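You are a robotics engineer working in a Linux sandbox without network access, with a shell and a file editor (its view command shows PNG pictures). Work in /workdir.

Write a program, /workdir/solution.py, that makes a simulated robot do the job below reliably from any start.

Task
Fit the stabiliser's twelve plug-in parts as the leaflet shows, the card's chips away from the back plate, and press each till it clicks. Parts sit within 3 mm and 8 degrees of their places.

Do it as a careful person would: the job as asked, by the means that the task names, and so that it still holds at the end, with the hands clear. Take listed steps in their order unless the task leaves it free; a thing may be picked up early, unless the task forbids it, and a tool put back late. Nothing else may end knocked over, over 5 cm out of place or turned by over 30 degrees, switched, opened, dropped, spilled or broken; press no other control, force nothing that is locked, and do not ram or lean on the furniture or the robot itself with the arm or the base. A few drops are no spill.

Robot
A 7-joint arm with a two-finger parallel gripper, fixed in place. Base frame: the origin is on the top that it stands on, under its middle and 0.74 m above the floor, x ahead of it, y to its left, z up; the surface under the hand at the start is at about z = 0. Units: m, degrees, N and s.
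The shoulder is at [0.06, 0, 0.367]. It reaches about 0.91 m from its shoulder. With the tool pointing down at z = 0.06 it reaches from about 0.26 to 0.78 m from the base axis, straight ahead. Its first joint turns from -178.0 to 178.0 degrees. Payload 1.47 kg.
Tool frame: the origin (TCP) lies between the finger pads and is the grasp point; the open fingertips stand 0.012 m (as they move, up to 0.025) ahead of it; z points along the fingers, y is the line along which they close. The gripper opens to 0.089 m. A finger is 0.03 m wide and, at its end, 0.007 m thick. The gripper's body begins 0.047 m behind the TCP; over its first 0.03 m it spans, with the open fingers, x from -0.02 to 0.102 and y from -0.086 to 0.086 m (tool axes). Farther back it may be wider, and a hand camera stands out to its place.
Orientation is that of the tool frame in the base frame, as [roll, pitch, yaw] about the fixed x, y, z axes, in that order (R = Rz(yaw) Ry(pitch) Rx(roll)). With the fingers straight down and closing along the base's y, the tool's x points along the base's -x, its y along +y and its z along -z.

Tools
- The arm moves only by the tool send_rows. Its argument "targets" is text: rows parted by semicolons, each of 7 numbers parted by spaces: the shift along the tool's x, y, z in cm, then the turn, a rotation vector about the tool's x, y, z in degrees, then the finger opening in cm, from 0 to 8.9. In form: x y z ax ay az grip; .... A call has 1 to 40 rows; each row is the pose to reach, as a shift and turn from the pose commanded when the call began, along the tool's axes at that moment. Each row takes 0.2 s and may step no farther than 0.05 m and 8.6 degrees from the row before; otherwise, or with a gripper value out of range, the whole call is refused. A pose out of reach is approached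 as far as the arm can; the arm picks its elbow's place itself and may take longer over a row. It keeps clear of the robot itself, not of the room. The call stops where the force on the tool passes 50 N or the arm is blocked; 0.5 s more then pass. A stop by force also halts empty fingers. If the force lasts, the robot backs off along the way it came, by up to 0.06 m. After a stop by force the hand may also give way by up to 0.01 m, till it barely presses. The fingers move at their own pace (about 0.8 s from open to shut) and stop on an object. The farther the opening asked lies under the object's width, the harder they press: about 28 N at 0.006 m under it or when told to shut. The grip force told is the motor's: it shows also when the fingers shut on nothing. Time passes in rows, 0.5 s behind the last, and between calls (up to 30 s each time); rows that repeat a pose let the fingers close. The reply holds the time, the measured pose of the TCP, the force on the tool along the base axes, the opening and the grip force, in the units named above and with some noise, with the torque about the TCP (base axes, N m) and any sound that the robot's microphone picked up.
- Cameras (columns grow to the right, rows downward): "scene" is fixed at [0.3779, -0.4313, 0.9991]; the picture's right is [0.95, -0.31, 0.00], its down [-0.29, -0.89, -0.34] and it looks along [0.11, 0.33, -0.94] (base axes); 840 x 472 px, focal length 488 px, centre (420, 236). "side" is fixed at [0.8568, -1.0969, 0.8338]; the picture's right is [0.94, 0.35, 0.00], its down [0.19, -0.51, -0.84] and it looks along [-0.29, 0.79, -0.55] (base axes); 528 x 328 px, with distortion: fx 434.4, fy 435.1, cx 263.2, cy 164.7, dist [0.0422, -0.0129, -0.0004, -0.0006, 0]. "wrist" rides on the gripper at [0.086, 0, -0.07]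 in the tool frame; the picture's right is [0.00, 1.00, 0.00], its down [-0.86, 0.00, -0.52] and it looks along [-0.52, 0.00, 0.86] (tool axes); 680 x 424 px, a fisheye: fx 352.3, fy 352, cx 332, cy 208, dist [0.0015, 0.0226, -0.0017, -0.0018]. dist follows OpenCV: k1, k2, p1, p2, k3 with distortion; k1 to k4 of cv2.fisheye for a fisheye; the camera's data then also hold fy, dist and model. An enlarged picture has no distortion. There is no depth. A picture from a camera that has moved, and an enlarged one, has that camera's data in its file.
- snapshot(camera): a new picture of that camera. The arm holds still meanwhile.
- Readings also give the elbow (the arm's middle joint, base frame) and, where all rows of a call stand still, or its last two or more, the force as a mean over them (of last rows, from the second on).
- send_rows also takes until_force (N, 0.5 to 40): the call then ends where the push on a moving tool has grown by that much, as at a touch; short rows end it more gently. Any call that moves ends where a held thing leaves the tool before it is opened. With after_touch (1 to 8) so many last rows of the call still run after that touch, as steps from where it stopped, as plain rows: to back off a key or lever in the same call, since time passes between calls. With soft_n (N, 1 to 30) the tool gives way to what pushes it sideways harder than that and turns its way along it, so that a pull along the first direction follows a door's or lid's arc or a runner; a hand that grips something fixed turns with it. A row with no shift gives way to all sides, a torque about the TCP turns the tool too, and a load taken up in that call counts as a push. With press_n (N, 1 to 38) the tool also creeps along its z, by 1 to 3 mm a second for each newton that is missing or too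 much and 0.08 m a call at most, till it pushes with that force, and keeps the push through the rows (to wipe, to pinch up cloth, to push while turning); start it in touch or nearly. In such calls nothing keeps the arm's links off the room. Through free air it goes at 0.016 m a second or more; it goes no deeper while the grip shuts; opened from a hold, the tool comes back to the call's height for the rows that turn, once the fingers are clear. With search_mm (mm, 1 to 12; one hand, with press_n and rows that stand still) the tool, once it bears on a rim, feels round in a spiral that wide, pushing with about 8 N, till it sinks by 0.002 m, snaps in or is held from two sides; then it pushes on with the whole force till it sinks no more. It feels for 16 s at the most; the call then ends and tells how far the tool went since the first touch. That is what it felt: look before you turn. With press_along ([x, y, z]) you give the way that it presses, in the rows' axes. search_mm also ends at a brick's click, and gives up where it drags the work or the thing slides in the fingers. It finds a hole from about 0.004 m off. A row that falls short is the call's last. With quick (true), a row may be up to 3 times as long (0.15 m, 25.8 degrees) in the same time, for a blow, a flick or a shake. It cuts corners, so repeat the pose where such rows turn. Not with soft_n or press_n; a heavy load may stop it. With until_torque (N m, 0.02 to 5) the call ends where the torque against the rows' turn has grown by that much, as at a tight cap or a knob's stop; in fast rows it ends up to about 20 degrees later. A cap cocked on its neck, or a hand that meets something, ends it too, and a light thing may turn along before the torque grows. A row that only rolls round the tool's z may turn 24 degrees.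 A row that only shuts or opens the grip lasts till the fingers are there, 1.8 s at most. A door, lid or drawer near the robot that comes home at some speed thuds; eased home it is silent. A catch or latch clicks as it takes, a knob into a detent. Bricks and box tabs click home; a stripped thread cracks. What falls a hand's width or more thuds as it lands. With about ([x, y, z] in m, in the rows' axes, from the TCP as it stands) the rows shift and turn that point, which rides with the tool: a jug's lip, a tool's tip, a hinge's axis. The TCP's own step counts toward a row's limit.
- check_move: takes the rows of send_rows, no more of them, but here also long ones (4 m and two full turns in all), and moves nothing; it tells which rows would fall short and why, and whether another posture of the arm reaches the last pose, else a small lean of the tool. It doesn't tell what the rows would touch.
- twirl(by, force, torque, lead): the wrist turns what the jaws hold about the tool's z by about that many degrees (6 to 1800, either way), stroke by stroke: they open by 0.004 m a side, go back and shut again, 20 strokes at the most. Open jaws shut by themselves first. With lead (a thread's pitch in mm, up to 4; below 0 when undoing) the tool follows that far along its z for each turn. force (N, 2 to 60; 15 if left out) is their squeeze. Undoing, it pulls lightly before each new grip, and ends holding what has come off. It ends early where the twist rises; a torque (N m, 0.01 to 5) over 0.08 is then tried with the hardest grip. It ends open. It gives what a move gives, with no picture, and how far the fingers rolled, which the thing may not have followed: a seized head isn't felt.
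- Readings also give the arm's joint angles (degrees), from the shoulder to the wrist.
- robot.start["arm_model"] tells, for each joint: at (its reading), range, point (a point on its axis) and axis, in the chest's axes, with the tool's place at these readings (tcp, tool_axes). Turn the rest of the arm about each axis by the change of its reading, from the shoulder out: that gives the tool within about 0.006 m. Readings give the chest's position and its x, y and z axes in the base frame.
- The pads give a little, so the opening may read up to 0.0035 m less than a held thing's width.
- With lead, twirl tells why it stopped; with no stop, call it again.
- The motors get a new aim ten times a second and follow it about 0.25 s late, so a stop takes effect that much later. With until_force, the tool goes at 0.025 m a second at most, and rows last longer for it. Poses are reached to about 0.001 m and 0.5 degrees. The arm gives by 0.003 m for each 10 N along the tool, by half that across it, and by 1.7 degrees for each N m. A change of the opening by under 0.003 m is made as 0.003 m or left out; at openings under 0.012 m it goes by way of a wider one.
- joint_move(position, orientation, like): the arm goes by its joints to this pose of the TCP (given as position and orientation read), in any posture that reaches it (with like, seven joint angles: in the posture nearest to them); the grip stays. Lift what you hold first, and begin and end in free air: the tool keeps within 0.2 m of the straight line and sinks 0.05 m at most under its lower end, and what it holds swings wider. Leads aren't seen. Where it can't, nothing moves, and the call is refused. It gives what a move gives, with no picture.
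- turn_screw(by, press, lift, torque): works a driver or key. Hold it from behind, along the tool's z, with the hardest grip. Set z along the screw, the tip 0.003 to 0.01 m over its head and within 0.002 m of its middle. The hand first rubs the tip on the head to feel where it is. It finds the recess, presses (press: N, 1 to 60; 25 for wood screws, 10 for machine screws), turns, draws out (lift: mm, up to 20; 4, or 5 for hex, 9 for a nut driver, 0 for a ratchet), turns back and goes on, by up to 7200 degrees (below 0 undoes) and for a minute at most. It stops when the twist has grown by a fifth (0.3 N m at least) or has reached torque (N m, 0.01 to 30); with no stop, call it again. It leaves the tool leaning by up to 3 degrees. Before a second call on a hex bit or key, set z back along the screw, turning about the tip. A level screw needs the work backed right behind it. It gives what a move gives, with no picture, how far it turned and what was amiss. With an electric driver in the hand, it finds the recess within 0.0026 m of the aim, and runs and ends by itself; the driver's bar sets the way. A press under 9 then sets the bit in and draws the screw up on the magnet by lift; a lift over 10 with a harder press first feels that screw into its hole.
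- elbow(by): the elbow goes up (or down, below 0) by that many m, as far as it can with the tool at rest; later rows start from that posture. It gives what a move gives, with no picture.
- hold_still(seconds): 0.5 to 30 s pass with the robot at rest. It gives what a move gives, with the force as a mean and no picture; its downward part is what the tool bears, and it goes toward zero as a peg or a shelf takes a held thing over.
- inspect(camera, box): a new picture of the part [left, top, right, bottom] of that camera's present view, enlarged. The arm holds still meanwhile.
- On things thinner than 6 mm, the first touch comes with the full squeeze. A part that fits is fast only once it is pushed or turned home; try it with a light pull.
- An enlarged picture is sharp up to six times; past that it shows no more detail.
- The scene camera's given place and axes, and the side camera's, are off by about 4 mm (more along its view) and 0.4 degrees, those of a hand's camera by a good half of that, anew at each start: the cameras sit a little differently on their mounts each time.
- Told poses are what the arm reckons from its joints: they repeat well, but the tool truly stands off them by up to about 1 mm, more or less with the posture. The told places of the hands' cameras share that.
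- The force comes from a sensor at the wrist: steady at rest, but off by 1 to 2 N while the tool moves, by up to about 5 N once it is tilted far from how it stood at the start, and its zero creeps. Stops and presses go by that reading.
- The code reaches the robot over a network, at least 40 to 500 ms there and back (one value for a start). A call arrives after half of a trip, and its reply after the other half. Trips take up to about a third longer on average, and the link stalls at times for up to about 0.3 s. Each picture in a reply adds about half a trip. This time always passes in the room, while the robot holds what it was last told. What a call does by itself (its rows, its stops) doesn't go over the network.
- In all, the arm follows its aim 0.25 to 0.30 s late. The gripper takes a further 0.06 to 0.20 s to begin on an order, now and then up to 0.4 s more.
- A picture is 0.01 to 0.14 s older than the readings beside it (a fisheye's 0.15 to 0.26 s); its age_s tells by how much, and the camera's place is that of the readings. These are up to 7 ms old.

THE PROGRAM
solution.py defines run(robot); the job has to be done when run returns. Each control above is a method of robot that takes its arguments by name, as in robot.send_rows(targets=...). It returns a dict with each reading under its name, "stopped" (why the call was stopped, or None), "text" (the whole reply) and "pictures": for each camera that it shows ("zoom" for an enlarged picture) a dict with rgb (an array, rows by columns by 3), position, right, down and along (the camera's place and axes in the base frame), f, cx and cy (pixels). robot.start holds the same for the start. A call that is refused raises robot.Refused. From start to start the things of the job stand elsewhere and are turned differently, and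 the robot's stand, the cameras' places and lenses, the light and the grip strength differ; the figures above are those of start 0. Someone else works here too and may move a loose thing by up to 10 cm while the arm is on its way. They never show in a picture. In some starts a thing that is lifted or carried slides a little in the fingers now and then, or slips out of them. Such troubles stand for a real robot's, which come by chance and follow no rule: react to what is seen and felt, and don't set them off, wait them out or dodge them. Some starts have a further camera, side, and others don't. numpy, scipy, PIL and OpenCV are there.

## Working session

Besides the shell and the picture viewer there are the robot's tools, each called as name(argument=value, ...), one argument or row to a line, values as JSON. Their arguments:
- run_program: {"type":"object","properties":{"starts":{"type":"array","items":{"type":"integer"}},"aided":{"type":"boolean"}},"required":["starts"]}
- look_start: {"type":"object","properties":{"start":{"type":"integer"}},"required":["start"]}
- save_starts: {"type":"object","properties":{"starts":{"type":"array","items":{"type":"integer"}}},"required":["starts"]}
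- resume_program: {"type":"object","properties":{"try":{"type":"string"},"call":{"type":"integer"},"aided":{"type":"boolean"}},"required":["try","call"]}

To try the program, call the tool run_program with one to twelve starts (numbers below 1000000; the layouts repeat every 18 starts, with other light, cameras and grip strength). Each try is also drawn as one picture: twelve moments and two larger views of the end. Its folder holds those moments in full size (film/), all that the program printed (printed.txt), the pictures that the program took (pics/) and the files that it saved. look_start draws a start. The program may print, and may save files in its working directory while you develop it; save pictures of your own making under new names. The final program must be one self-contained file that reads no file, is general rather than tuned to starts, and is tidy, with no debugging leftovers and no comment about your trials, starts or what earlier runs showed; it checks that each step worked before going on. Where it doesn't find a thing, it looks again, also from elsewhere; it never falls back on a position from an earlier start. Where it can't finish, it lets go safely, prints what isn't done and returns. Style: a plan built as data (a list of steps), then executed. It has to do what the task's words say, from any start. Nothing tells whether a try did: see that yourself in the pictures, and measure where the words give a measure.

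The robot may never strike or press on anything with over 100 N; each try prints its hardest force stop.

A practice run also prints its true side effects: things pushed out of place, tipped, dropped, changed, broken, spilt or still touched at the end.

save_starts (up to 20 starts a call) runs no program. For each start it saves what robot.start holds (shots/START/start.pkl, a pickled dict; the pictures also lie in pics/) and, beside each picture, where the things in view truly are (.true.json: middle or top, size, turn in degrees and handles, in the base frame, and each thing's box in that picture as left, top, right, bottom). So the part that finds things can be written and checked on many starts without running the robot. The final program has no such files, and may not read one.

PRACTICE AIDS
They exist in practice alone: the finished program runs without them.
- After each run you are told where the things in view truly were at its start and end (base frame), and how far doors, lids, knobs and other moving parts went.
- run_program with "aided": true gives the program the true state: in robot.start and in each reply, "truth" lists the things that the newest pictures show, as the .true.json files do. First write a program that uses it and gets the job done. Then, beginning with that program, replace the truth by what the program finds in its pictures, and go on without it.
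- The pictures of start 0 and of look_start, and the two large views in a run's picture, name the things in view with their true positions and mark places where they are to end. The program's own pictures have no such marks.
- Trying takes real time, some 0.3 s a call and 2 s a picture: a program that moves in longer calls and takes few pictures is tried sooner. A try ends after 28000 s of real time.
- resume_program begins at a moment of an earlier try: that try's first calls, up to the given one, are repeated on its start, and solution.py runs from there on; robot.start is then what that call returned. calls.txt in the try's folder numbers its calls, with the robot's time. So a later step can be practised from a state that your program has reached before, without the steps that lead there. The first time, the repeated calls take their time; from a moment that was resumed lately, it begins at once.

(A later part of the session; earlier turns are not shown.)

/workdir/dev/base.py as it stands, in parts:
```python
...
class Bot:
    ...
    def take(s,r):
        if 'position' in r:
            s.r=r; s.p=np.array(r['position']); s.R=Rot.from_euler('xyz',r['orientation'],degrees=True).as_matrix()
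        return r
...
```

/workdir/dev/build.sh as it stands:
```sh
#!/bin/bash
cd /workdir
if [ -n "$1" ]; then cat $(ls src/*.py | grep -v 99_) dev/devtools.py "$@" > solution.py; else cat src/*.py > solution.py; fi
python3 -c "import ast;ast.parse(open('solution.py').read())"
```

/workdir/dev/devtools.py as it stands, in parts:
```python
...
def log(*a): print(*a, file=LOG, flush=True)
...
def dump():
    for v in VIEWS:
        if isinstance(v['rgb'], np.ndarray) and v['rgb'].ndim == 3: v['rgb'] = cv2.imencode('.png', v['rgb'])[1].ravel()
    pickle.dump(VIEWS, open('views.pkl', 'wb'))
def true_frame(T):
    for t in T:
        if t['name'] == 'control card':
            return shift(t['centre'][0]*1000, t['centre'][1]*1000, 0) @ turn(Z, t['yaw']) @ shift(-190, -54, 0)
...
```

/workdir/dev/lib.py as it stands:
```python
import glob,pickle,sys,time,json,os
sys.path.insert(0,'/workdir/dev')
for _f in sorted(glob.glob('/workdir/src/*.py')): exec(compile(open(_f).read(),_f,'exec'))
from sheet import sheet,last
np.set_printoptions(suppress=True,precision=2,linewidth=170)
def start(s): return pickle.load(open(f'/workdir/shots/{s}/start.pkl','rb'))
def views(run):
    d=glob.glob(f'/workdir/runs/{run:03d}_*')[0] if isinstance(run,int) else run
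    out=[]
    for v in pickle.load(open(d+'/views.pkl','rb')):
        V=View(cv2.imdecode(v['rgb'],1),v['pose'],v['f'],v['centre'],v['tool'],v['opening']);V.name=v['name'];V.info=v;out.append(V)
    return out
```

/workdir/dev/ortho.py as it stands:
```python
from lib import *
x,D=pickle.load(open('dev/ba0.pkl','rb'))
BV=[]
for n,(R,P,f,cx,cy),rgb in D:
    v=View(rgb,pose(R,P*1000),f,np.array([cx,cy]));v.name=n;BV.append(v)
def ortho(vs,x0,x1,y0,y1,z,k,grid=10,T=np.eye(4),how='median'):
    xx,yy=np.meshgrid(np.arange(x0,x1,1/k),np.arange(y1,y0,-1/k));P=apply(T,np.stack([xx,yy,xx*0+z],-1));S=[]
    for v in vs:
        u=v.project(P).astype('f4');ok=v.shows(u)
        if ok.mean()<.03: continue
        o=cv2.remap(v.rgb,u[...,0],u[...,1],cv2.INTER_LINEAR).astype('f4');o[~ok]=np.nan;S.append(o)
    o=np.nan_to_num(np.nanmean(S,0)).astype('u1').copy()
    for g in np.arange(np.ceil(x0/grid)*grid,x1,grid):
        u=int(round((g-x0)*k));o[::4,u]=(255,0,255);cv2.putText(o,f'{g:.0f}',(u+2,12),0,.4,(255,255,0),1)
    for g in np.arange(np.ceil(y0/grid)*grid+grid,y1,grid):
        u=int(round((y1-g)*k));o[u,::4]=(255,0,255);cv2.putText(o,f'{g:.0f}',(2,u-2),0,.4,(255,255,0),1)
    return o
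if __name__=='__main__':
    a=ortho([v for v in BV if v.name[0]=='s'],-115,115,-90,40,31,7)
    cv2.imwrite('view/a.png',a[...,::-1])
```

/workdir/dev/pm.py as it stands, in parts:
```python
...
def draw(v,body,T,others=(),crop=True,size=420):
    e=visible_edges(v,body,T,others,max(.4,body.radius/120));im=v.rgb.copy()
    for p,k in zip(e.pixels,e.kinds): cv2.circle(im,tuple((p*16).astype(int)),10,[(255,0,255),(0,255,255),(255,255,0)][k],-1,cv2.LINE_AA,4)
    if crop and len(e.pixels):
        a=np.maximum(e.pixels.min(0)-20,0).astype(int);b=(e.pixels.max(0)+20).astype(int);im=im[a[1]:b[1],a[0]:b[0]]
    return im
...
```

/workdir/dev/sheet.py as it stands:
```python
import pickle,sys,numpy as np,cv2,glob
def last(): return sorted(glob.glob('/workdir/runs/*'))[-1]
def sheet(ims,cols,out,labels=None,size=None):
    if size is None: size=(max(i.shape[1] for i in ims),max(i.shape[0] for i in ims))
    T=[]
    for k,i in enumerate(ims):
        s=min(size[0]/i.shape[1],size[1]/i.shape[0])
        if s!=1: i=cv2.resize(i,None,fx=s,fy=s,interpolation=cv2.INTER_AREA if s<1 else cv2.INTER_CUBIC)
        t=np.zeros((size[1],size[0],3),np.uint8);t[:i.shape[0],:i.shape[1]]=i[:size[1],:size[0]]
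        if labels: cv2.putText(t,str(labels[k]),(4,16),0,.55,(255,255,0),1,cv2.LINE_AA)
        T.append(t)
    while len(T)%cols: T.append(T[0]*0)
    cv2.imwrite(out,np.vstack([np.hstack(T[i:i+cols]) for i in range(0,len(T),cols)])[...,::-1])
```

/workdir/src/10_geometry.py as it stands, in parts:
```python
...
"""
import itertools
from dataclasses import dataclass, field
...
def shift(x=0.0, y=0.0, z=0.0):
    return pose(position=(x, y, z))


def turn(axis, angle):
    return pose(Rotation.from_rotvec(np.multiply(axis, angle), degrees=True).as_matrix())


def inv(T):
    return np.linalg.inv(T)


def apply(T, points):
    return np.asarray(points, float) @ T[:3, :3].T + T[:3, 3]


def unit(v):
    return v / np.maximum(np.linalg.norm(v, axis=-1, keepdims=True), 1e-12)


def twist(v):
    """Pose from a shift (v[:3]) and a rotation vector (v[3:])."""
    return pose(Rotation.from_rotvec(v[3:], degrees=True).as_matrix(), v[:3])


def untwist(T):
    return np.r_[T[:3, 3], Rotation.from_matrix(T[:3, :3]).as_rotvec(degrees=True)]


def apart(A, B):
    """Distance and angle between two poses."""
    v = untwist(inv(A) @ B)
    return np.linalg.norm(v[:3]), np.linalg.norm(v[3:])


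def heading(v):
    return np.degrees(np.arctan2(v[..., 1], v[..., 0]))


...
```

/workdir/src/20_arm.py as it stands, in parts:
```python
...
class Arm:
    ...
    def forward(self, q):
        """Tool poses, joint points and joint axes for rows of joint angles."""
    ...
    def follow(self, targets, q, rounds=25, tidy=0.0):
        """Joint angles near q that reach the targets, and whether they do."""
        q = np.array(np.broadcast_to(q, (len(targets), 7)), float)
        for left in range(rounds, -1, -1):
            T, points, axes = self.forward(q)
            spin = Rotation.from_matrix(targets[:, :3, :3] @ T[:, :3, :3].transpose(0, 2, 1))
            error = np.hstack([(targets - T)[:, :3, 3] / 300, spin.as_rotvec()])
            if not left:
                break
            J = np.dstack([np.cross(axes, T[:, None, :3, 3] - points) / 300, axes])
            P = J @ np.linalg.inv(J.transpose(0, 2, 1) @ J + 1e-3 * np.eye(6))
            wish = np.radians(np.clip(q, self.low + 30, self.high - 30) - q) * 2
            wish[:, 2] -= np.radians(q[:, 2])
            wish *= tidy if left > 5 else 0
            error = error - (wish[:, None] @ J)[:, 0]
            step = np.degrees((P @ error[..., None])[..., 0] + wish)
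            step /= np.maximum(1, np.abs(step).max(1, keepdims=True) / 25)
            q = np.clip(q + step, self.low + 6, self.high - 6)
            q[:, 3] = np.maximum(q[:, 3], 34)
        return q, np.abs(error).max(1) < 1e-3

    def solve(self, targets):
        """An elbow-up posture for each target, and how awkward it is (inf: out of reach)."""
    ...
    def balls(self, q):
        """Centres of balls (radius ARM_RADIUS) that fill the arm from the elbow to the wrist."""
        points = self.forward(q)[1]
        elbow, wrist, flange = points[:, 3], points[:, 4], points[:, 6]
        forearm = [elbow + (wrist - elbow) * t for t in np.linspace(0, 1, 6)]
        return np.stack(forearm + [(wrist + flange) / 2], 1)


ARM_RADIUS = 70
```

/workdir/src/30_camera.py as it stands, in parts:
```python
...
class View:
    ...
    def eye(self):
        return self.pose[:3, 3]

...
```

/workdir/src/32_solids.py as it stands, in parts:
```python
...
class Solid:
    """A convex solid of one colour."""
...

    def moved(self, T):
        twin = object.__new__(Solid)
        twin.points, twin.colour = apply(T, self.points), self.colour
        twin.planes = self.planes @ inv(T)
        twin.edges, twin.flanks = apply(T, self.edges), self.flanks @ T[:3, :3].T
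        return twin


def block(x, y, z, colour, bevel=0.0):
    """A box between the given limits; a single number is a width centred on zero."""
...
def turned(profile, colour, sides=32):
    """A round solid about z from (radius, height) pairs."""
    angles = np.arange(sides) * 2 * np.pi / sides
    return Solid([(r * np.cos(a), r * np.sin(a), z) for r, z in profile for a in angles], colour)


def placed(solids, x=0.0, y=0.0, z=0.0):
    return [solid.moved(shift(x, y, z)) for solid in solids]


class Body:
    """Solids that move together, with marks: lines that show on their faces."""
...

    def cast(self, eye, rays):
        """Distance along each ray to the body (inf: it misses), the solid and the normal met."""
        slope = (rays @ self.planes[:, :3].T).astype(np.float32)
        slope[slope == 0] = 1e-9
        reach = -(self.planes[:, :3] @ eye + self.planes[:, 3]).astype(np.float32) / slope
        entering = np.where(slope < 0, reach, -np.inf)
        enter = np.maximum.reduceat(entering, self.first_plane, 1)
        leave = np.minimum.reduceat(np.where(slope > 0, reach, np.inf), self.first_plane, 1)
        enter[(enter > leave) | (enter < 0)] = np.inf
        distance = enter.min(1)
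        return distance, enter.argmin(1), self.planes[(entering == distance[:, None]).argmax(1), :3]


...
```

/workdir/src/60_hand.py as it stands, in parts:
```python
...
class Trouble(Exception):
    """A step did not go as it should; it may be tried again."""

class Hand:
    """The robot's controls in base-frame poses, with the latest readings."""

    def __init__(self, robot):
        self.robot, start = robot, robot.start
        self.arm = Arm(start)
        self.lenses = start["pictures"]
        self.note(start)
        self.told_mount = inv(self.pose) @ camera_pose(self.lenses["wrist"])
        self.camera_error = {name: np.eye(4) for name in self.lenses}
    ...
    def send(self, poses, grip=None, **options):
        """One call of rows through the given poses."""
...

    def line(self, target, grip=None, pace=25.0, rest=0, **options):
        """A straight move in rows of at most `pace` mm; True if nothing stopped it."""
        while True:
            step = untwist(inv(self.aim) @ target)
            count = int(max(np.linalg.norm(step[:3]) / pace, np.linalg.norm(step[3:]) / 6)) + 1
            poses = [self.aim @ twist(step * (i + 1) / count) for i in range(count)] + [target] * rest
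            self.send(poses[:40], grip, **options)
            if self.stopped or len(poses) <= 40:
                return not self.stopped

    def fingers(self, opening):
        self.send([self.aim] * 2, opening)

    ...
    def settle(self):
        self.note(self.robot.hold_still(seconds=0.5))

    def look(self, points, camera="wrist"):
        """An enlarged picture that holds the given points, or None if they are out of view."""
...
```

View /workdir/view/a.png

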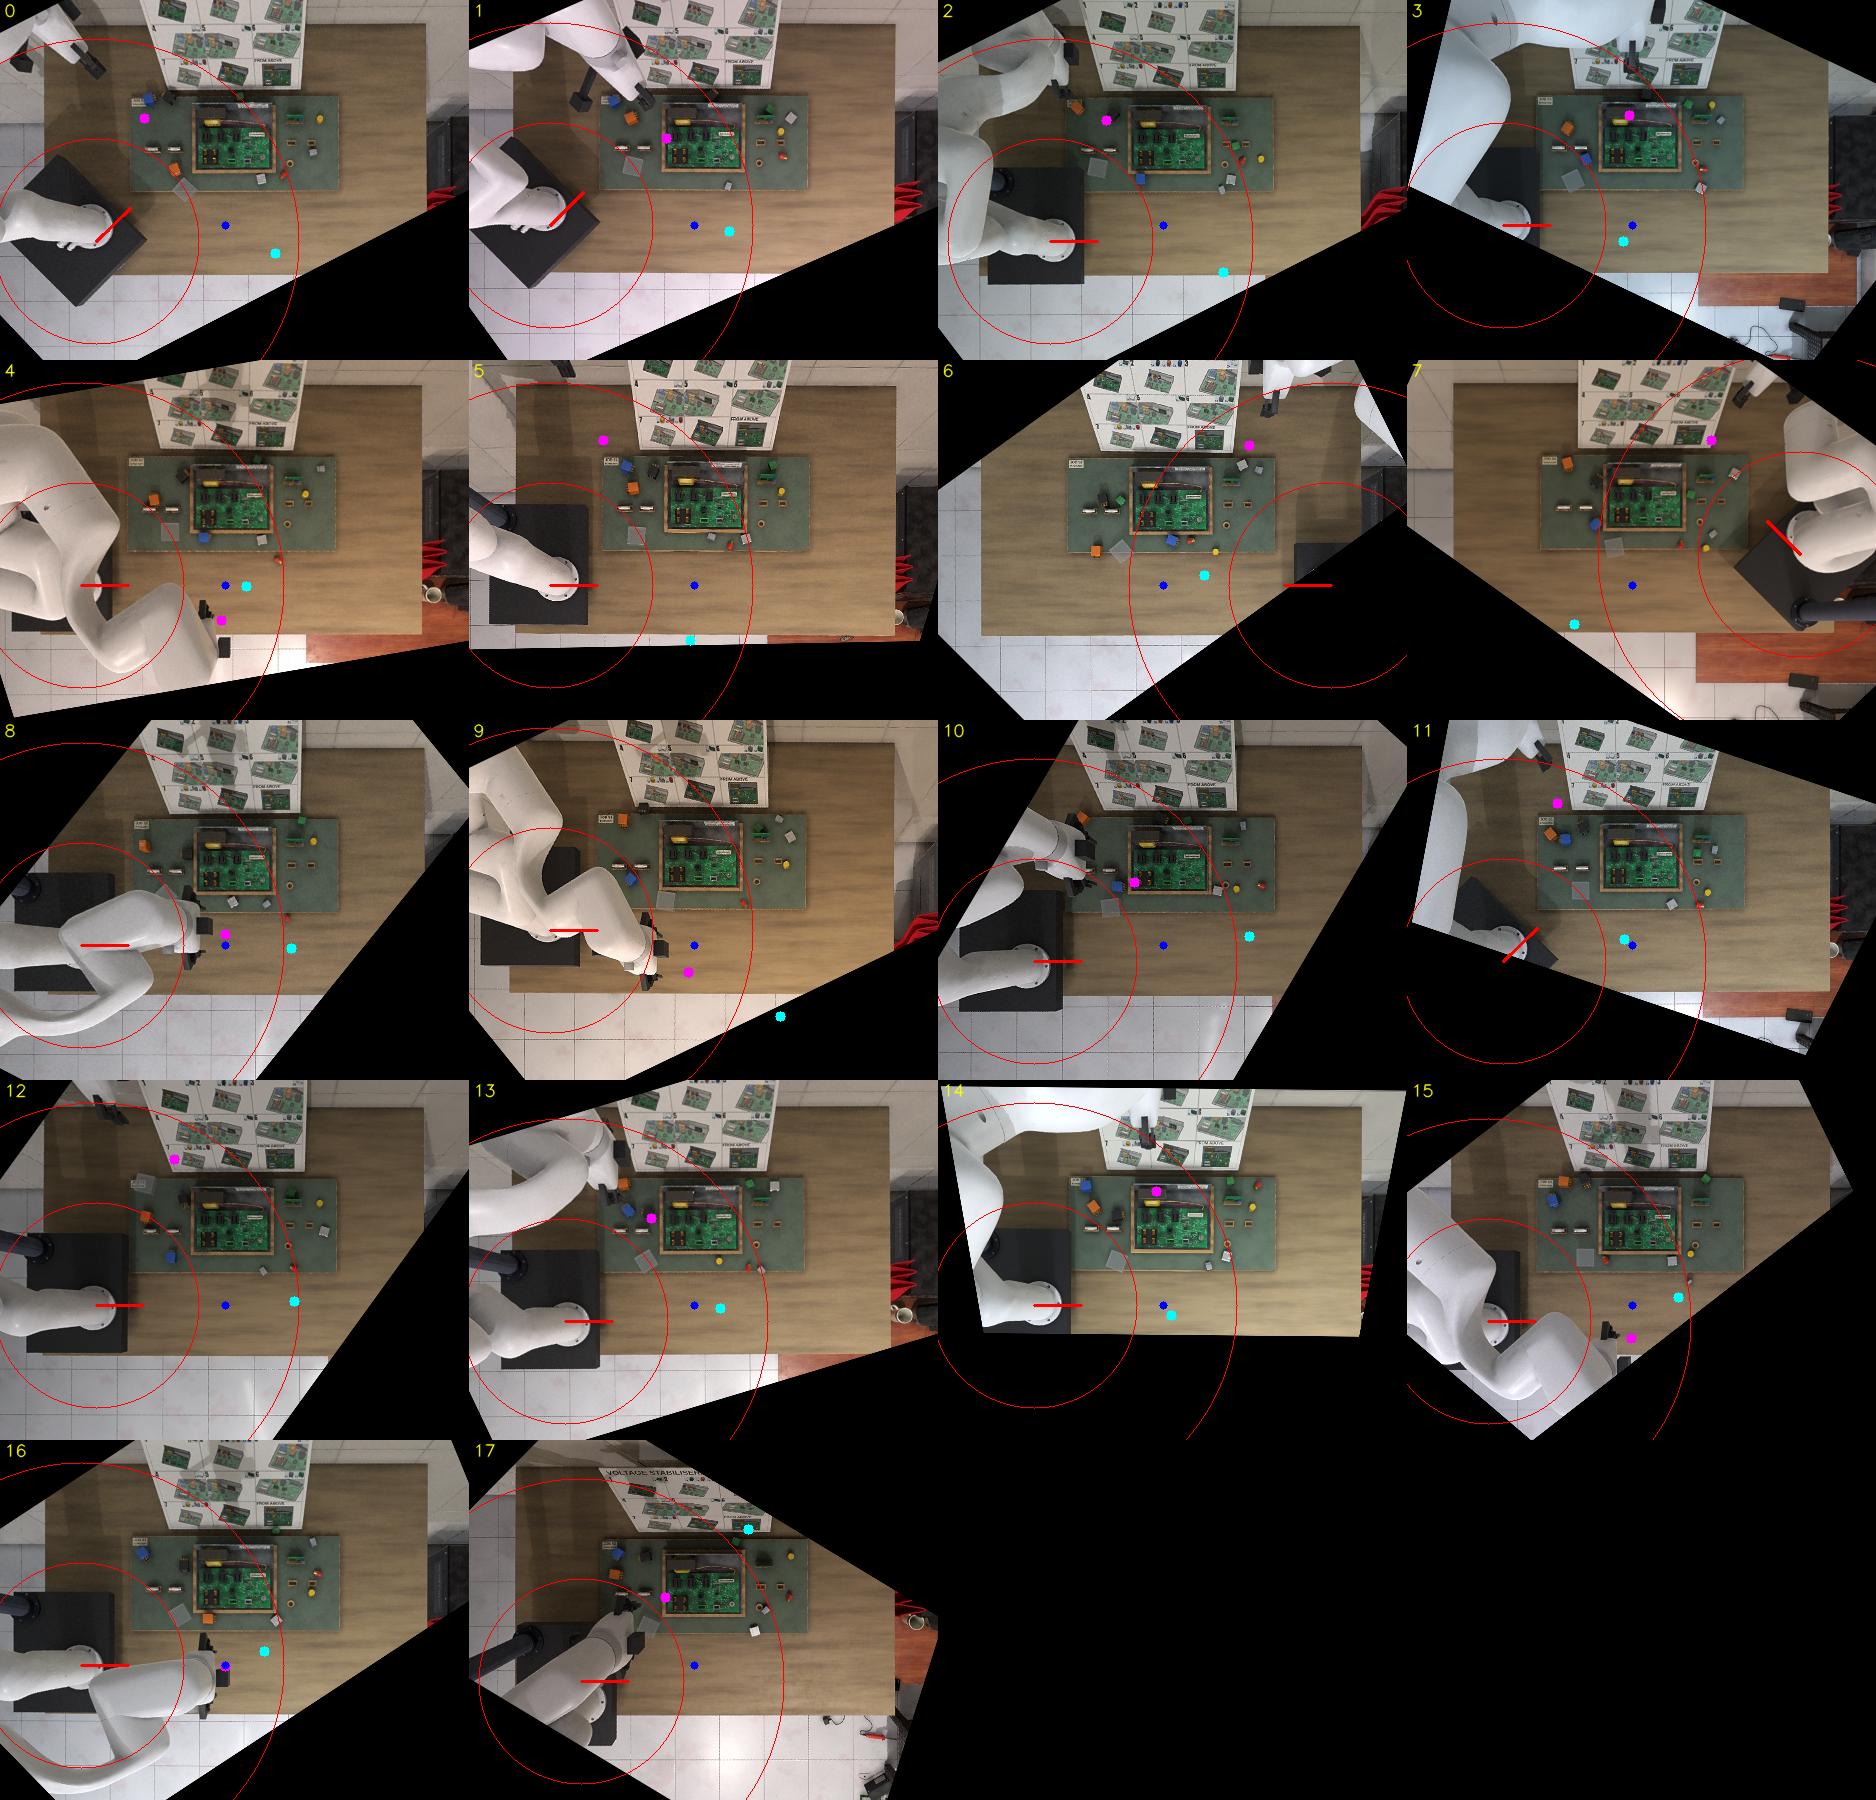

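```bash
cd /workdir
cat > src/35_models.py <<'EOF'

# --------------------------------------------------------------------------- the stabiliser
# The chassis frame lies on the table under the chassis's middle, y towards the back plate.

MAT = 11.0          # top of the job board
BOARD_TOP = 23.1    # top of the circuit board
MAT_X, MAT_Y = (-330, 330), (-162.5, 137.5)


def rim(width, depth, wall, z, colour):
    sides = [block(wall, depth, z, colour).moved(shift(x=s * (width - wall) / 2)) for s in (-1, 1)]
    ends = [block(width - 2 * wall, wall, z, colour).moved(shift(y=s * (depth - wall) / 2)) for s in (-1, 1)]
    return sides + ends


def fuse_holder():
    clip = [block(7, 14.8, (27, 30.5), "brass"), block(7, (-7.4, -5.4), (27, 38.5), "brass"),
            block(7, (5.4, 7.4), (27, 38.5), "brass")]
    solids = [block(49.2, 49.2, (BOARD_TOP, 27), "black")]
    for end, y in itertools.product((-1, 1), (-12.95, 12.95)):
        solids += placed(clip, 13.9 * end, y) + placed([block(3, 10, (27, 36), "black")], 20.9 * end, y)
    return solids


RELAY_SOCKET = [block(23.9, 29.5, (BOARD_TOP, 33), "black")]
SOCKETS = {  # place on the circuit board, shape
    "blue relay": ((-84.5, 3.8), RELAY_SOCKET),
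    "orange relay": ((-37.75, 3.8), RELAY_SOCKET),
    "black relay": ((9.0, 3.8), RELAY_SOCKET),
    "fuse cover": ((-71.55, -59.9), fuse_holder()),
    "control card": ((71.7, 9.75), [block(47.3, 9.5, (BOARD_TOP, 31.1), "white")]),
    "green link block": ((-4.8, -71.75), [block(25.5, 13.4, (BOARD_TOP, 30.1), "green")]),
    "grey link block": ((42.0, -71.75), [block(20.7, 13.4, (BOARD_TOP, 30.1), "grey")]),
    "trimmer cap": ((89.6, -61.9), [turned([(8, BOARD_TOP), (8, 32.1)], "grey"),
                                    turned([(2.95, 32.1), (2.95, 43.1), (2.2, 43.9)], "brass")]),
    "heat sink": ((41.85, -32.0), [block(10.1, 4.7, (BOARD_TOP, 38.5), "black", 0.4)]),
    "pilot lamp": ((-7.9, -37.0), [turned([(10, BOARD_TOP), (10, 31)], "black")]),
}
CIRCUIT_BOARD = Body([block((-109.3, 109.4), (-89.7, 31.6), (21.5, BOARD_TOP), "green")]
                     + [s for place, shape in SOCKETS.values() for s in placed(shape, *place)])
FRAME = Body(rim(260.6, 210.7, 9.3, (MAT, 18), "wood") + rim(240, 190, 2.5, (MAT, 21.5), "steel")
             + [block(236, 186, (MAT, 13), "steel"), block(240, (92, 95), (MAT, 56.5), "steel")])
TRANSFORMER = Body([block((-103.5, -20), (47.8, 77.8), (13, 60.5), "steel"),
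                    block((-86, -38), (36, 91), (22, 52), "yellow", 5)])
WIRES = Body([block((-38, 108), (28, 58), (20, 40), "wires")])
NESTS = [Body(placed(shape, x, y)) for x, y, shape in (
    (-184.7, -32, rim(49, 16, 2.5, (MAT, 21), "wood")), (-254.7, -32, rim(49, 16, 2.5, (MAT, 21), "wood")),
    (189.6, 56.3, [block(57, 15.3, (MAT, 18.6), "wood")]), (175, -12, rim(28, 17, 3.5, (MAT, 16), "wood")),
    (239.8, -12, rim(23, 17, 3.5, (MAT, 16), "wood")), (174.6, -76.8, [turned([(11, MAT), (11, 16)], "wood")]))]
JOB_BOARD = Body([block(MAT_X, MAT_Y, (0, MAT), "mat")])
LEAFLET = Body([Solid([(x, y, z) for x in (-232, 232) for y, z in ((160, 0), (345, 268), (356, 268), (356, 0))],
                      "white")])
WALL = Body([block(1400, (378, 450), (0, 2000), "white")])
SCENERY = [JOB_BOARD, FRAME, TRANSFORMER, WIRES, CIRCUIT_BOARD, LEAFLET, *NESTS]


def relay(colour):
    blades = [block(0.8, 4.4, (0, 7), "brass").moved(shift(x, y)) for x in (-6, 6) for y in (-7.35, 0, 7.35)]
    return Body([block(21, 28, (7, 38), colour, 1), *blades])


def link_block(width, colour):
    return Body([block(width, 13, (7, 23), colour, 1), block(width - 1.6, 8.4, (0, 7.6), colour, 0.5)])


def heat_sink():
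    seams = [((-7.6, 16.6), (7.6, 16.6)), ((-7.6, 2), (-7.6, 24)), ((7.6, 2), (7.6, 24))]
    return Body([block(27.8, 10, (0, 26), "white", 0.5)],
                [[(x, y, z) for x, z in seam] for seam in seams for y in (-5, 5)])


FUSE = Body([turned([(4.6, -18.9), (5.1, -18.4), (5.1, 18.4), (4.6, 18.9)], "white").moved(turn(Y, 90))])
COVER = Body([block(54, 54, (0, 23), "clear")])
CARD = Body([block(53.6, 1.8, (8, 46), "green"), block(40, 1.8, (0, 8), "brass"),
             block((-22, -2), (-4.1, -0.9), (16, 23.7), "black"), block((4.2, 13), (-4, -0.9), (12, 17.5), "black"),
             block((15, 22.8), (-7, -0.9), (13.7, 24.4), "blue", 0.3)])
CAP = Body([turned([(9.7, 0), (9.7, 11.2)], "yellow"), turned([(9.4, 11.2), (9.4, 15), (8.4, 16)], "yellow")])
LAMP = Body([turned([(8, 8), (8, 22), (5, 25)], "red"), turned([(5.2, 0), (5.95, 0.8), (5.95, 8)], "brass")])


@dataclass(eq=False)
class Part:
    """A plug-in part. Its frame stands as the part does when fitted: z up, y to the back plate."""
    name: str
    body: Body
    seat: np.ndarray        # in the chassis frame
    travel: float           # from the socket's mouth to the seat
    hold: tuple             # the box that the pads may take, as half x, half y, lowest z, highest z
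    turns: int = 2          # how many ways round it fits
    axis: int = None        # of a round part
    pose: np.ndarray = None  # in the base frame, while it is known
    fitted: bool = False

    @property
    def colour(self):
        return self.body.colours[0]

    @property
    def spins(self):
        """The turns about its z that leave it as it is."""
        return np.array([turn(Z, 360 * i / self.turns) for i in range(self.turns)])


def leaflet_parts():
    """The twelve parts in the order of the leaflet's steps."""
    def seat(name, z, y=0.0):
        return shift(*SOCKETS[name][0], z) @ shift(y=y)

    def part(name, body, z, *rest, **options):
        return Part(name, body, seat(name, z), *rest, **options)

    return [
        *(part(f"{colour} relay", relay(colour), 26, 7, (10.5, 14, 8, 37)) for colour in ("blue", "orange", "black")),
        Part("rear fuse", FUSE, seat("fuse cover", 35.6, 12.95), 7, (18.9, 5.1, -5.1, 5.1), axis=0),
        Part("front fuse", FUSE, seat("fuse cover", 35.6, -12.95), 7, (18.9, 5.1, -5.1, 5.1), axis=0),
        part("fuse cover", COVER, BOARD_TOP, 18, (27, 27, 2, 23), turns=4),
        part("control card", CARD, BOARD_TOP, 8, (26, 0.9, 27, 46), turns=1),
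        part("green link block", link_block(22, "green"), BOARD_TOP, 7, (11, 6.5, 8, 22)),
        part("grey link block", link_block(17, "grey"), BOARD_TOP, 7, (8.5, 6.5, 8, 22)),
        part("trimmer cap", CAP, 32.1, 12, (9.6, 9.6, 0, 15), turns=12, axis=2),
        part("heat sink", heat_sink(), BOARD_TOP, 15.5, (13.9, 5, 0, 26)),
        part("pilot lamp", LAMP, BOARD_TOP, 8, (8, 8, 8, 22), turns=12, axis=2),
    ]


# --------------------------------------------------------------------------- the gripper

PAD_WIDTH, PAD_LENGTH = 30, 30
HAND = Body([block(40, 130, (-80, -47), "gripper"), block((20, 102), 44, (-100, -47), "gripper"),
             block((-42, 42), 100, (-175, -77), "gripper"), block((-54, -30), 70, (-148, -97), "gripper")])


def tip(opening):
    """How far the fingertips stand ahead of the TCP; the fingers swing on links."""
    return 25.3 - 55.7 + np.sqrt(55.7 ** 2 - ((opening - 17) / 2) ** 2)


@functools.lru_cache(None)
def fingers(narrow, wide):
    """The space that both fingers sweep between two openings: their pads, and the links behind."""
    ahead, inner, outer = max(tip(narrow), tip(wide)), narrow / 2, wide / 2
    pad = [block(PAD_WIDTH, (inner, outer + 7), (ahead - 40, ahead), "gripper"),
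           block(14, (inner + 7, outer + 13), (ahead - 45, ahead - 11), "gripper")]
    link = [Solid([(x, y, z) for x in (-17, 17) for y, z in (
        (inner, ahead - 40), (outer + 22, ahead - 38), (outer + 42, -42), (outer + 42, -50), (8, -50))], "gripper")]
    return tuple(Body(side + [s.moved(turn(Z, 180)) for s in side]) for side in (pad, link))
EOF
sed -i 's/^import itertools/import functools\nimport itertools/' src/10_geometry.py
cat > dev/f5.py <<'EOF'
from pm import draw
from lib import *
from o2 import V
ims=[]
for v in V:
    if v.name in('f89','f45','f21','f10'):
        P,L=fingers(round(v.opening),round(v.opening));im=draw(v,Body(P.solids+L.solids),v.tool,crop=False);ims.append(im)
for v in V:
    if v.name in('cartridge fuse_170','cartridge fuse_-140')and len(ims)<6: ims.append(draw(v,Body(NESTS[0].solids+NESTS[1].solids),shift(390.3,321.2,-.4),crop=False))
sheet(ims,3,'view/a.png',size=(600,480))
EOF
python3 dev/f5.py
```

```text
(no output)
```

View /workdir/view/a.png

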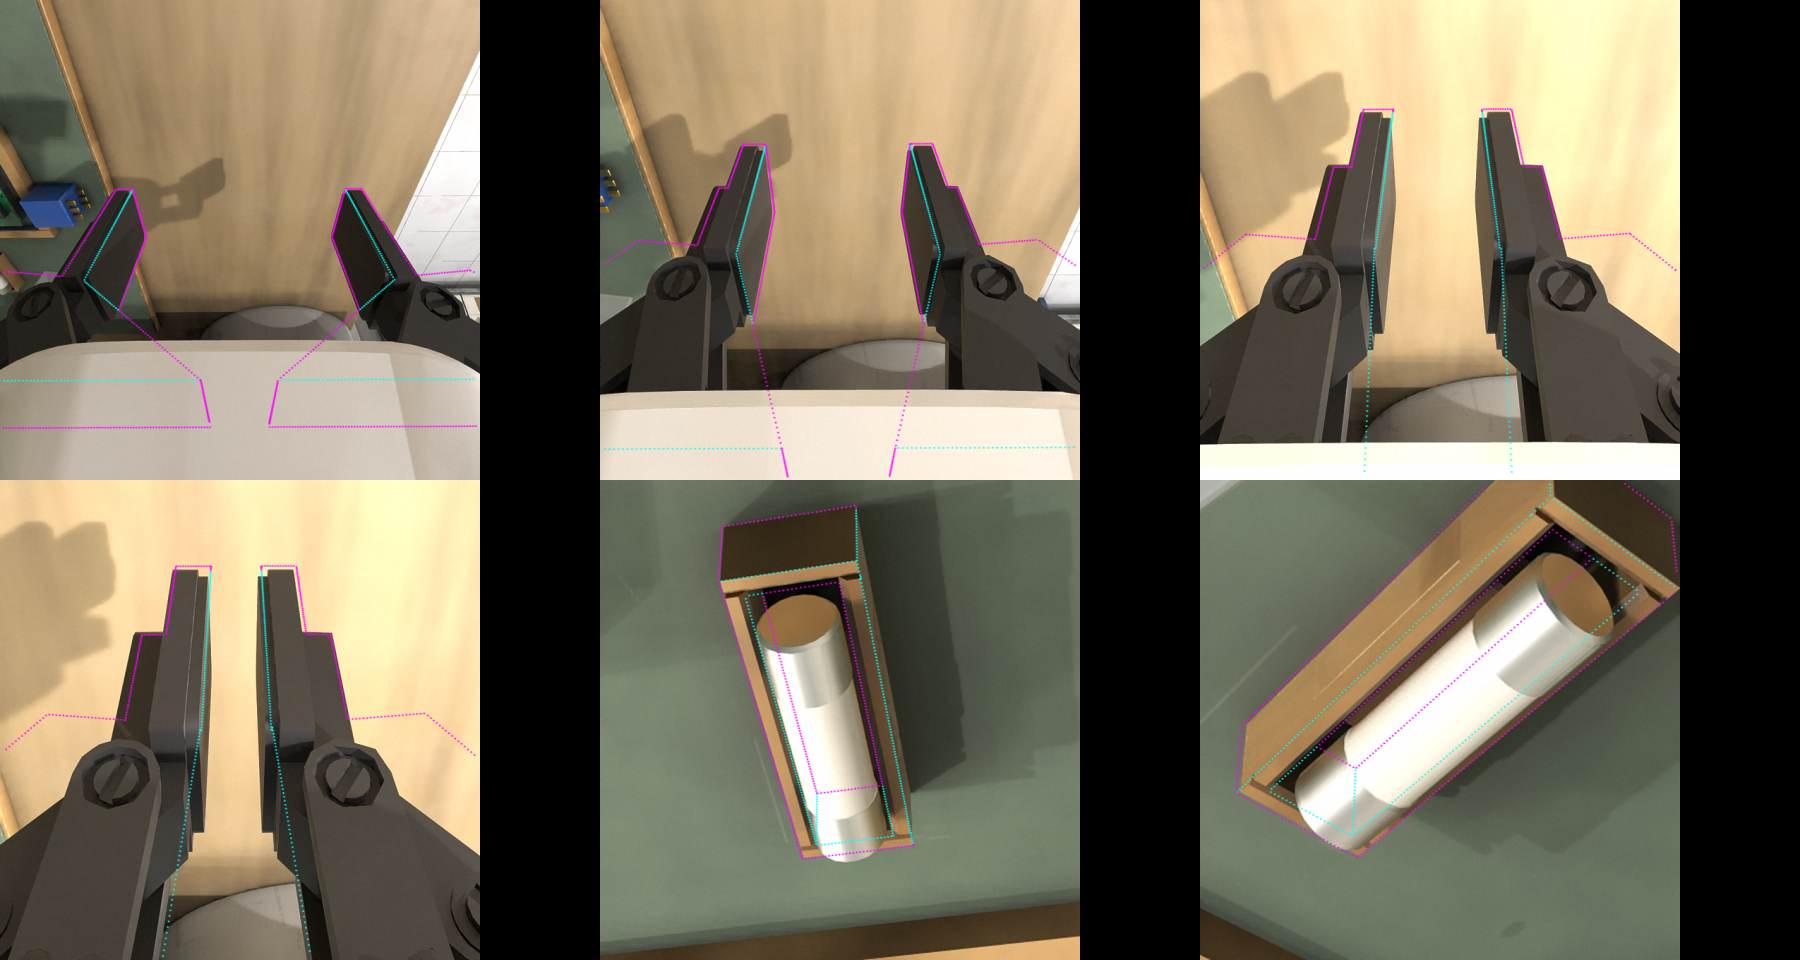

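```bash
cd /workdir && sed -i 's/block((20, 102), 44, (-100, -47), "gripper")/block((20, 102), 64, (-100, -47), "gripper")/' src/35_models.py
cat > src/50_room.py <<'EOF'

# --------------------------------------------------------------------------- clearance


def cloud(body, spacing):
    """Points that cover the faces and edges of a body."""
    lines = [np.linspace(a, b, int(np.linalg.norm(b - a) / spacing) + 2) for a, b in body.edges]
    points = np.vstack([*lines, body.surface(spacing * 1.5)[0]])
    return points[np.unique(np.round(points / spacing * 1.5), axis=0, return_index=True)[1]]


@functools.lru_cache(None)
def gripper_clouds(narrow, wide):
    """The gripper's pads, finely, and the rest of it, coarsely."""
    pads, links = fingers(narrow, wide)
    return cloud(pads, 2.5), np.vstack([cloud(links, 10), cloud(HAND, 12)])


def place_all(poses, points):
    return points.astype(np.float32) @ poses[:, :3, :3].transpose(0, 2, 1).astype(np.float32) \
        + poses[:, None, :3, 3].astype(np.float32)


class Room:
    """The height of whatever stands at each square millimetre around the chassis."""
    CORNER, SIZE = np.array([-700, -500]), np.array([1400, 950])

    def __init__(self, chassis, things, heights=None):
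        self.chassis, self.widened = chassis, {}
        self.heights = np.zeros(self.SIZE, np.float32) if heights is None else heights.copy()
        for body, T in things:
            for solid in body.solids:
                self.draw(solid.moved(shift(*-self.CORNER) @ inv(chassis) @ T))

    def plus(self, things):
        return Room(self.chassis, things, self.heights)

    def draw(self, solid):
        low = np.clip(np.floor(solid.points[:, :2].min(0)), 0, self.SIZE - 1).astype(int)
        high = np.clip(np.ceil(solid.points[:, :2].max(0)), 0, self.SIZE - 1).astype(int) + 1
        x, y = np.mgrid[low[0]:high[0], low[1]:high[1]]
        inside = np.zeros(x.shape, np.uint8)
        corners = np.round(solid.points[:, 1::-1] - low[::-1]).astype(np.int32)
        cv2.fillConvexPoly(inside, cv2.convexHull(corners), 1)
        top = np.full(x.shape, solid.points[:, 2].max())
        for a, b, c, d in solid.planes[solid.planes[:, 2] > 0.3]:
            top = np.minimum(top, -(a * x + b * y + d) / c)
        self.heights[x, y] = np.maximum(self.heights[x, y], top * inside)

    def headroom(self, points, margin):
        """Height of points over all that lies within `margin` of them sideways."""
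        if margin not in self.widened:
            disc = cv2.getStructuringElement(cv2.MORPH_ELLIPSE if 1 < margin < 8 else cv2.MORPH_RECT,
                                             (2 * margin + 1,) * 2)
            self.widened[margin] = cv2.dilate(self.heights, disc)
        back = inv(self.chassis).astype(np.float32)
        local = points @ back[:3, :3].T + back[:3, 3]
        cell = np.clip(np.rint(local[..., :2]).astype(np.int32) - self.CORNER, 0, self.SIZE - 1)
        return local[..., 2] - self.widened[margin][cell[..., 0], cell[..., 1]]

    def gap(self, tools, openings, margin=1, stride=1):
        """How far the gripper could sink from each pose, keeping `margin` from things beside it."""
        pads, rest = (points[::stride] for points in gripper_clouds(*map(round, openings)))
        gaps = [np.minimum(self.headroom(place_all(some, pads), margin).min(1),
                           self.headroom(place_all(some, rest), margin + 7).min(1) - 3)
                for some in np.array_split(tools, len(tools) // 500 + 1)]
        return np.concatenate(gaps)

    def arm_gap(self, arm, joints):
        return self.headroom(arm.balls(joints), ARM_RADIUS).min(1) - ARM_RADIUS
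EOF
python3 - <<'EOF'
s=open('/workdir/src/32_solids.py').read()
s=s.replace('''    def cast(self, eye, rays):
''','''    @functools.lru_cache(None)
    def surface(self, spacing):
        """Evenly spread points on the outside of the body, their normals and colours."""
        found = []
        for solid in self.solids:
            grid = np.stack(np.meshgrid(*(
                a + (np.arange(n := max(round((b - a) / spacing), 1)) + 0.5) * (b - a) / n
                for a, b in zip(solid.points.min(0), solid.points.max(0))), indexing="ij"), -1)
            for axis, sign in itertools.product(range(3), (-1, 1)):
                starts, way = np.take(grid, 0, axis).reshape(-1, 3), sign * np.eye(3)[axis]
                front = solid.planes[solid.planes[:, :3] @ way > 0.05]
                reach = -(starts @ front[:, :3].T + front[:, 3]) / (front[:, :3] @ way)
                points, normals = starts + reach.min(1)[:, None] * way, front[reach.argmin(1), :3]
                keep = (np.abs(normals).argmax(1) == axis) & (solid.depth(points) > -0.01)
                for other in self.solids:
                    keep &= other.depth(points + normals / 10) < 0
                found.append((points[keep], normals[keep], np.full(keep.sum(), solid.colour, "U8")))
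        return [np.concatenate(column) for column in zip(*found)]

    def cast(self, eye, rays):
''').replace('''    def moved(self, T):
''','''    def depth(self, points):
        return -(points @ self.planes[:, :3].T + self.planes[:, 3]).max(-1)

    def moved(self, T):
''')
open('/workdir/src/32_solids.py','w').write(s)
EOF
cat > dev/t2.py <<'EOF'
from lib import *
t=time.time()
for p in leaflet_parts(): print(p.name,len(p.body.surface(2.5)[0]),len(cloud(p.body,3)))
print([len(c) for c in gripper_clouds(21,29)],time.time()-t)
C=shift(390,322,0);t=time.time();R=Room(C,[(b,C) for b in SCENERY+[WALL]]);print(time.time()-t)
T=np.array([C@shift(x,0,60)@turn(X,180) for x in range(-300,300,20)]);t=time.time();print(R.gap(T,(21,29)),time.time()-t);t=time.time();R.gap(np.tile(T,(100,1,1)),(21,29));print(time.time()-t)
EOF
python3 dev/t2.py
```

```text
blue relay 752 442
orange relay 752 442
black relay 752 442
rear fuse 144 240
front fuse 144 240
fuse cover 1760 708
control card 867 363
green link block 321 269
grey link block 265 200
trimmer cap 248 260
heat sink 388 204
pilot lamp 201 325
[1150, 692] 0.08944964408874512
0.02139902114868164
[23.74 23.74 23.74 23.74 23.74 23.74 23.74 23.74 16.74 11.64  1.74  1.74  1.74  1.74  1.74  1.74  1.74  3.64  3.64  3.64  3.64 11.64 16.74 18.74 18.74 18.74 18.74 18.74
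 18.74 23.74] 0.013796329498291016
0.28661179542541504
```

```bash
cd /workdir && python3 - <<'EOF'
s=open('src/60_hand.py').read()
a=s.index("    def line(self"); b=s.index("    def fingers(self")
s=s[:a]+'''    def through(self, rows, grip=None, **options):
        """Rows, in as few calls as they allow; True if nothing stopped them."""
        while rows:
            near = itertools.takewhile(lambda T: apart(self.aim, T)[1] < 120, rows[:40])
            count = max(len(list(near)), 1)
            self.send(rows[:count], grip, **options)
            if self.stopped:
                return False
            rows = rows[count:]
            if rows and apart(self.aim, rows[0])[0] > 45:
                rows = in_rows([self.aim, rows[0]]) + rows[1:]
        return True

    def line(self, target, grip=None, pace=25.0, **options):
        return self.through(in_rows([self.aim, target], pace), grip, **options)

    def travel(self, target, room, grip=None, load=None):
        """Go to the target by the lowest way that clears the room; load: points that ride along."""
        joints, strain = self.arm.solve(target[None])
        if not np.isfinite(strain[0]):
            raise Trouble("the arm does not reach there")
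        q = np.linspace(self.joints, joints[0], int(np.abs(joints[0] - self.joints).max() / 1.5) + 2)
        path = self.arm.forward(q)[0]
        path[0], path[-1] = self.aim, target
        openings = sorted((self.opening, self.opening if grip is None else grip))
        gap = np.minimum(room.gap(path, openings, 12), room.arm_gap(self.arm, q))
        if load is not None:
            gap = np.minimum(gap, room.headroom(place_all(path, load), 12).min(1))
        if gap.min() < -300:
            raise Trouble("there is no free way there")
        along = np.cumsum([0] + [max(d, 2 * a) for d, a in map(apart, path[:-1], path[1:])])
        beyond = np.maximum(np.abs(along[:, None] - along) - 15, 0)
        path[:, 2, 3] = np.maximum(path[:, 2, 3], np.where(
            gap < 14, path[:, 2, 3] + 14 - gap - 0.6 * beyond, -np.inf).max(1))
        pace = 40 if load is None else 25
        if apart(self.aim, path[0])[0] > 1:
            self.line(path[0])
        rows = in_rows([self.aim, *path[1:]], pace)
        if apart(path[-1], target)[0] > 1:
            rows += [path[-1]] + in_rows([path[-1], target], 15)
        if self.stopped or not self.through(rows + [target], grip):
            raise Trouble(f"the arm was stopped on its way: {self.stopped}")

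'''+s[b:]
s=s.replace('''class Hand:
''','''def in_rows(way, pace=25.0):
    """Evenly spaced poses along a way, at most `pace` mm and 6.5 degrees apart."""
    legs = [untwist(inv(A) @ B) for A, B in zip(way, way[1:])]
    lengths = [max(np.linalg.norm(v[:3]) / pace, np.linalg.norm(v[3:]) / 6.5, 1e-6) for v in legs]
    marks = np.cumsum([0] + lengths)
    stops = np.interp(np.linspace(0, marks[-1], int(marks[-1]) + 2)[1:-1], marks, range(len(way)))
    return [way[int(s)] @ twist(legs[int(s)] * (s % 1)) for s in stops] + [way[-1]]


class Hand:
''')
open('src/60_hand.py','w').write(s)
EOF
cat > src/65_bench.py <<'EOF'

# --------------------------------------------------------------------------- what stands where

DOWN = turn(X, 180)     # the tool pointing straight down


def ball(point, radius):
    return np.asarray(point) + radius * np.vstack([np.eye(3), -np.eye(3)])


class Bench:
    """The chassis and the parts, as far as they are known."""

    def __init__(self, parts):
        self.parts = parts
        self.chassis = self.bare_room = None

    def set_chassis(self, chassis):
        self.chassis = chassis
        self.bare_room = Room(chassis, self.scenery() + [(WALL, chassis), (STAND, np.eye(4))])

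    def at(self, x, y, z):
        return apply(self.chassis, (x, y, z))

    def scenery(self):
        return [(body, self.chassis) for body in SCENERY]

    def placed_parts(self, without):
        return [(p.body, p.pose) for p in self.parts if p.pose is not None and p is not without]

    def room(self, without=None):
        return self.bare_room.plus(self.placed_parts(without))

    def in_sight(self, view, without=None):
        """All that a view may show: (body, pose) pairs."""
        things = self.scenery() + self.placed_parts(without)
        if view.tool is not None:
            things += [(body, view.tool) for body in fingers(*[round(view.opening)] * 2)]
        return things
EOF
cat >> src/35_models.py <<'EOF'


STAND = Body([block((-215, 115), (-135, 245), (0, 30), "gripper"), turned([(80, 0), (80, 130)], "gripper")])
EOF
cat > src/70_eyes.py <<'EOF'

# --------------------------------------------------------------------------- looking


class Eyes:
    """Takes the pictures, and keeps the bench up to date from them."""

    def __init__(self, hand, bench):
        self.hand, self.bench = hand, bench

    def stands(self, point, distance, yaws, leans):
        """Tool poses from which the wrist camera sees the point just above the fingers."""
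        spot = apply(self.hand.mount, distance * unit(np.array([0, -0.2, 1])))
        return np.array([shift(*point) @ turn(Z, yaw) @ turn(Y, -lean) @ DOWN @ shift(*-spot)
                         for yaw, lean in zip(yaws, leans)])

    def effort(self, tools, room):
        """How awkward the poses are to take from here (inf: impossible)."""
        joints, strain = self.hand.arm.solve(tools)
        gap = np.minimum(room.gap(tools, (89, 89), 12), room.arm_gap(self.hand.arm, joints))
        return np.where(gap > 20, strain + np.abs(joints - self.hand.joints).max(1) / 150, np.inf)

    def close_up(self, point, radius, earlier=(), part=None, distance=175):
        """A wrist picture of the place, from a side that the earlier ones did not take."""
        hand, room = self.hand, self.bench.room()
        yaws, leans = np.array(list(itertools.product(range(0, 360, 30), (-15, 3, 22, 45)))).T
        tools = np.vstack([self.stands(point, d, yaws, leans) for d in (distance, distance + 70)])
        eyes = (tools @ hand.mount)[:, :3, 3]
        cost = self.effort(tools, room) + np.repeat([0, 1.5], len(yaws))
        cost += np.abs(np.degrees(np.arccos(unit(eyes - point)[:, 2])) - 20) / 40
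        for view in earlier:
            cosine = np.clip(unit(eyes - point) @ unit(view.eye - point), -1, 1)
            cost += np.maximum(0, 32 - np.degrees(np.arccos(cosine))) / 8
        lines = eyes[:, None, None] + np.linspace(0.5, 0.95, 30)[:, None, None] * (
            ball(point, 8)[[0, 1, 3, 4]] - eyes[:, None, None])
        cost += 4 * (self.bench.room(part).headroom(lines, 0) < 0).any(1).mean(1)
        if not np.isfinite(cost.min()):
            raise Trouble("the camera cannot get there")
        hand.travel(tools[cost.argmin()], room, grip=89)
        hand.settle()
        return hand.look(ball(point, radius))

    def park(self):
        """Swing the arm off the board, out of the scene camera's way."""
        way = heading(self.bench.at(0, -600, 0))
        self.hand.travel(turn(Z, way) @ shift(400, 0, 260) @ DOWN, self.bench.room())

    def overview(self):
        """Scene pictures of the job board and the table around it."""
        self.park()
        self.hand.settle()
        tiles = [[self.bench.at(x + dx, y + dy, 20) for dx in (-165, 165) for dy in (-150, 150)]
                 for x in (-265, 0, 265) for y in (-195, 40)]
        return [view for view in (self.hand.look(np.array(tile), "scene") for tile in tiles) if view]

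    def board_views(self):
        """Wrist pictures of the circuit board from several sides."""
        hand, room, views = self.hand, self.bench.room(), []
        middle = self.bench.at(0, -30, BOARD_TOP)
        corners = np.array([self.bench.at(x, y, 20) for x in (-135, 135) for y in (-110, 50)])
        for yaw, lean in ((-130, 5), (-65, -15), (0, 45), (0, -10), (65, 25), (130, -5)):
            tools = self.stands(middle, 230, heading(middle) + yaw + np.array([0, 15, -15, 0]), [lean] * 3 + [20])
            cost = self.effort(tools, room) + [0, 0.3, 0.3, 1]
            if np.isfinite(cost.min()):
                hand.travel(tools[cost.argmin()], room, grip=89)
                hand.settle()
                views.append(hand.look(corners))
        return views
EOF
python3 - <<'EOF'
s=open('/workdir/src/20_arm.py').read()
s=s.replace("q[:, 3] = np.maximum(q[:, 3], 34)","q[:, 3] = np.clip(q[:, 3], 34, 158)")
open('/workdir/src/20_arm.py','w').write(s)
EOF
cat > dev/e3.py <<'EOF'
def experiment(robot):
    h=Hand(robot); T=robot.start['truth']; C=true_frame(T)
    b=Bench(leaflet_parts()); b.set_chassis(C); e=Eyes(h,b)
    tr=h.travel
    def travel(target,room,**k):
        t=time.time();tr(target,room,**k); q=h.arm.solve(target[None])[0][0]
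        log('travel',round(time.time()-t,2),'q',h.joints.round(),'dq',(h.joints-q).round(),'err',np.round(apart(h.pose,target),2),h.text.replace('\n','|')[:100] if 'short' in h.text else '')
    h.travel=travel
    for v in e.overview(): keep('scene',v,C=C)
    T=robot.snapshot(camera='scene')['truth']; pickle.dump(T,open('truth.pkl','wb'))
    for v in e.board_views(): keep('board',v)
    keep('leaflet',h.look(np.array([b.at(x,162+.7*z,z) for x in(-210,210) for z in(0,265)]),'scene'))
    P=[t for t in T if 'stabil' not in t['name']]
    P.sort(key=lambda t:heading(apply(inv(C),np.array(t['centre'])*1000)))
    for t in P:
        p=np.array(t['centre'])*1000+np.random.uniform(-2,2,3);vs=[]
        for k in range(2):
            try: vs.append(keep(t['name'],e.close_up(p,max(t['size'])*650+14,vs),truth=t))
            except Trouble as x: log('TROUBLE',t['name'],x);print('TROUBLE',t['name'],x)
EOF
dev/build.sh dev/e3.py; df -h /workdir | tail -1
```

```text
/dev/vda        252G  2.1G   80G   3% /
```

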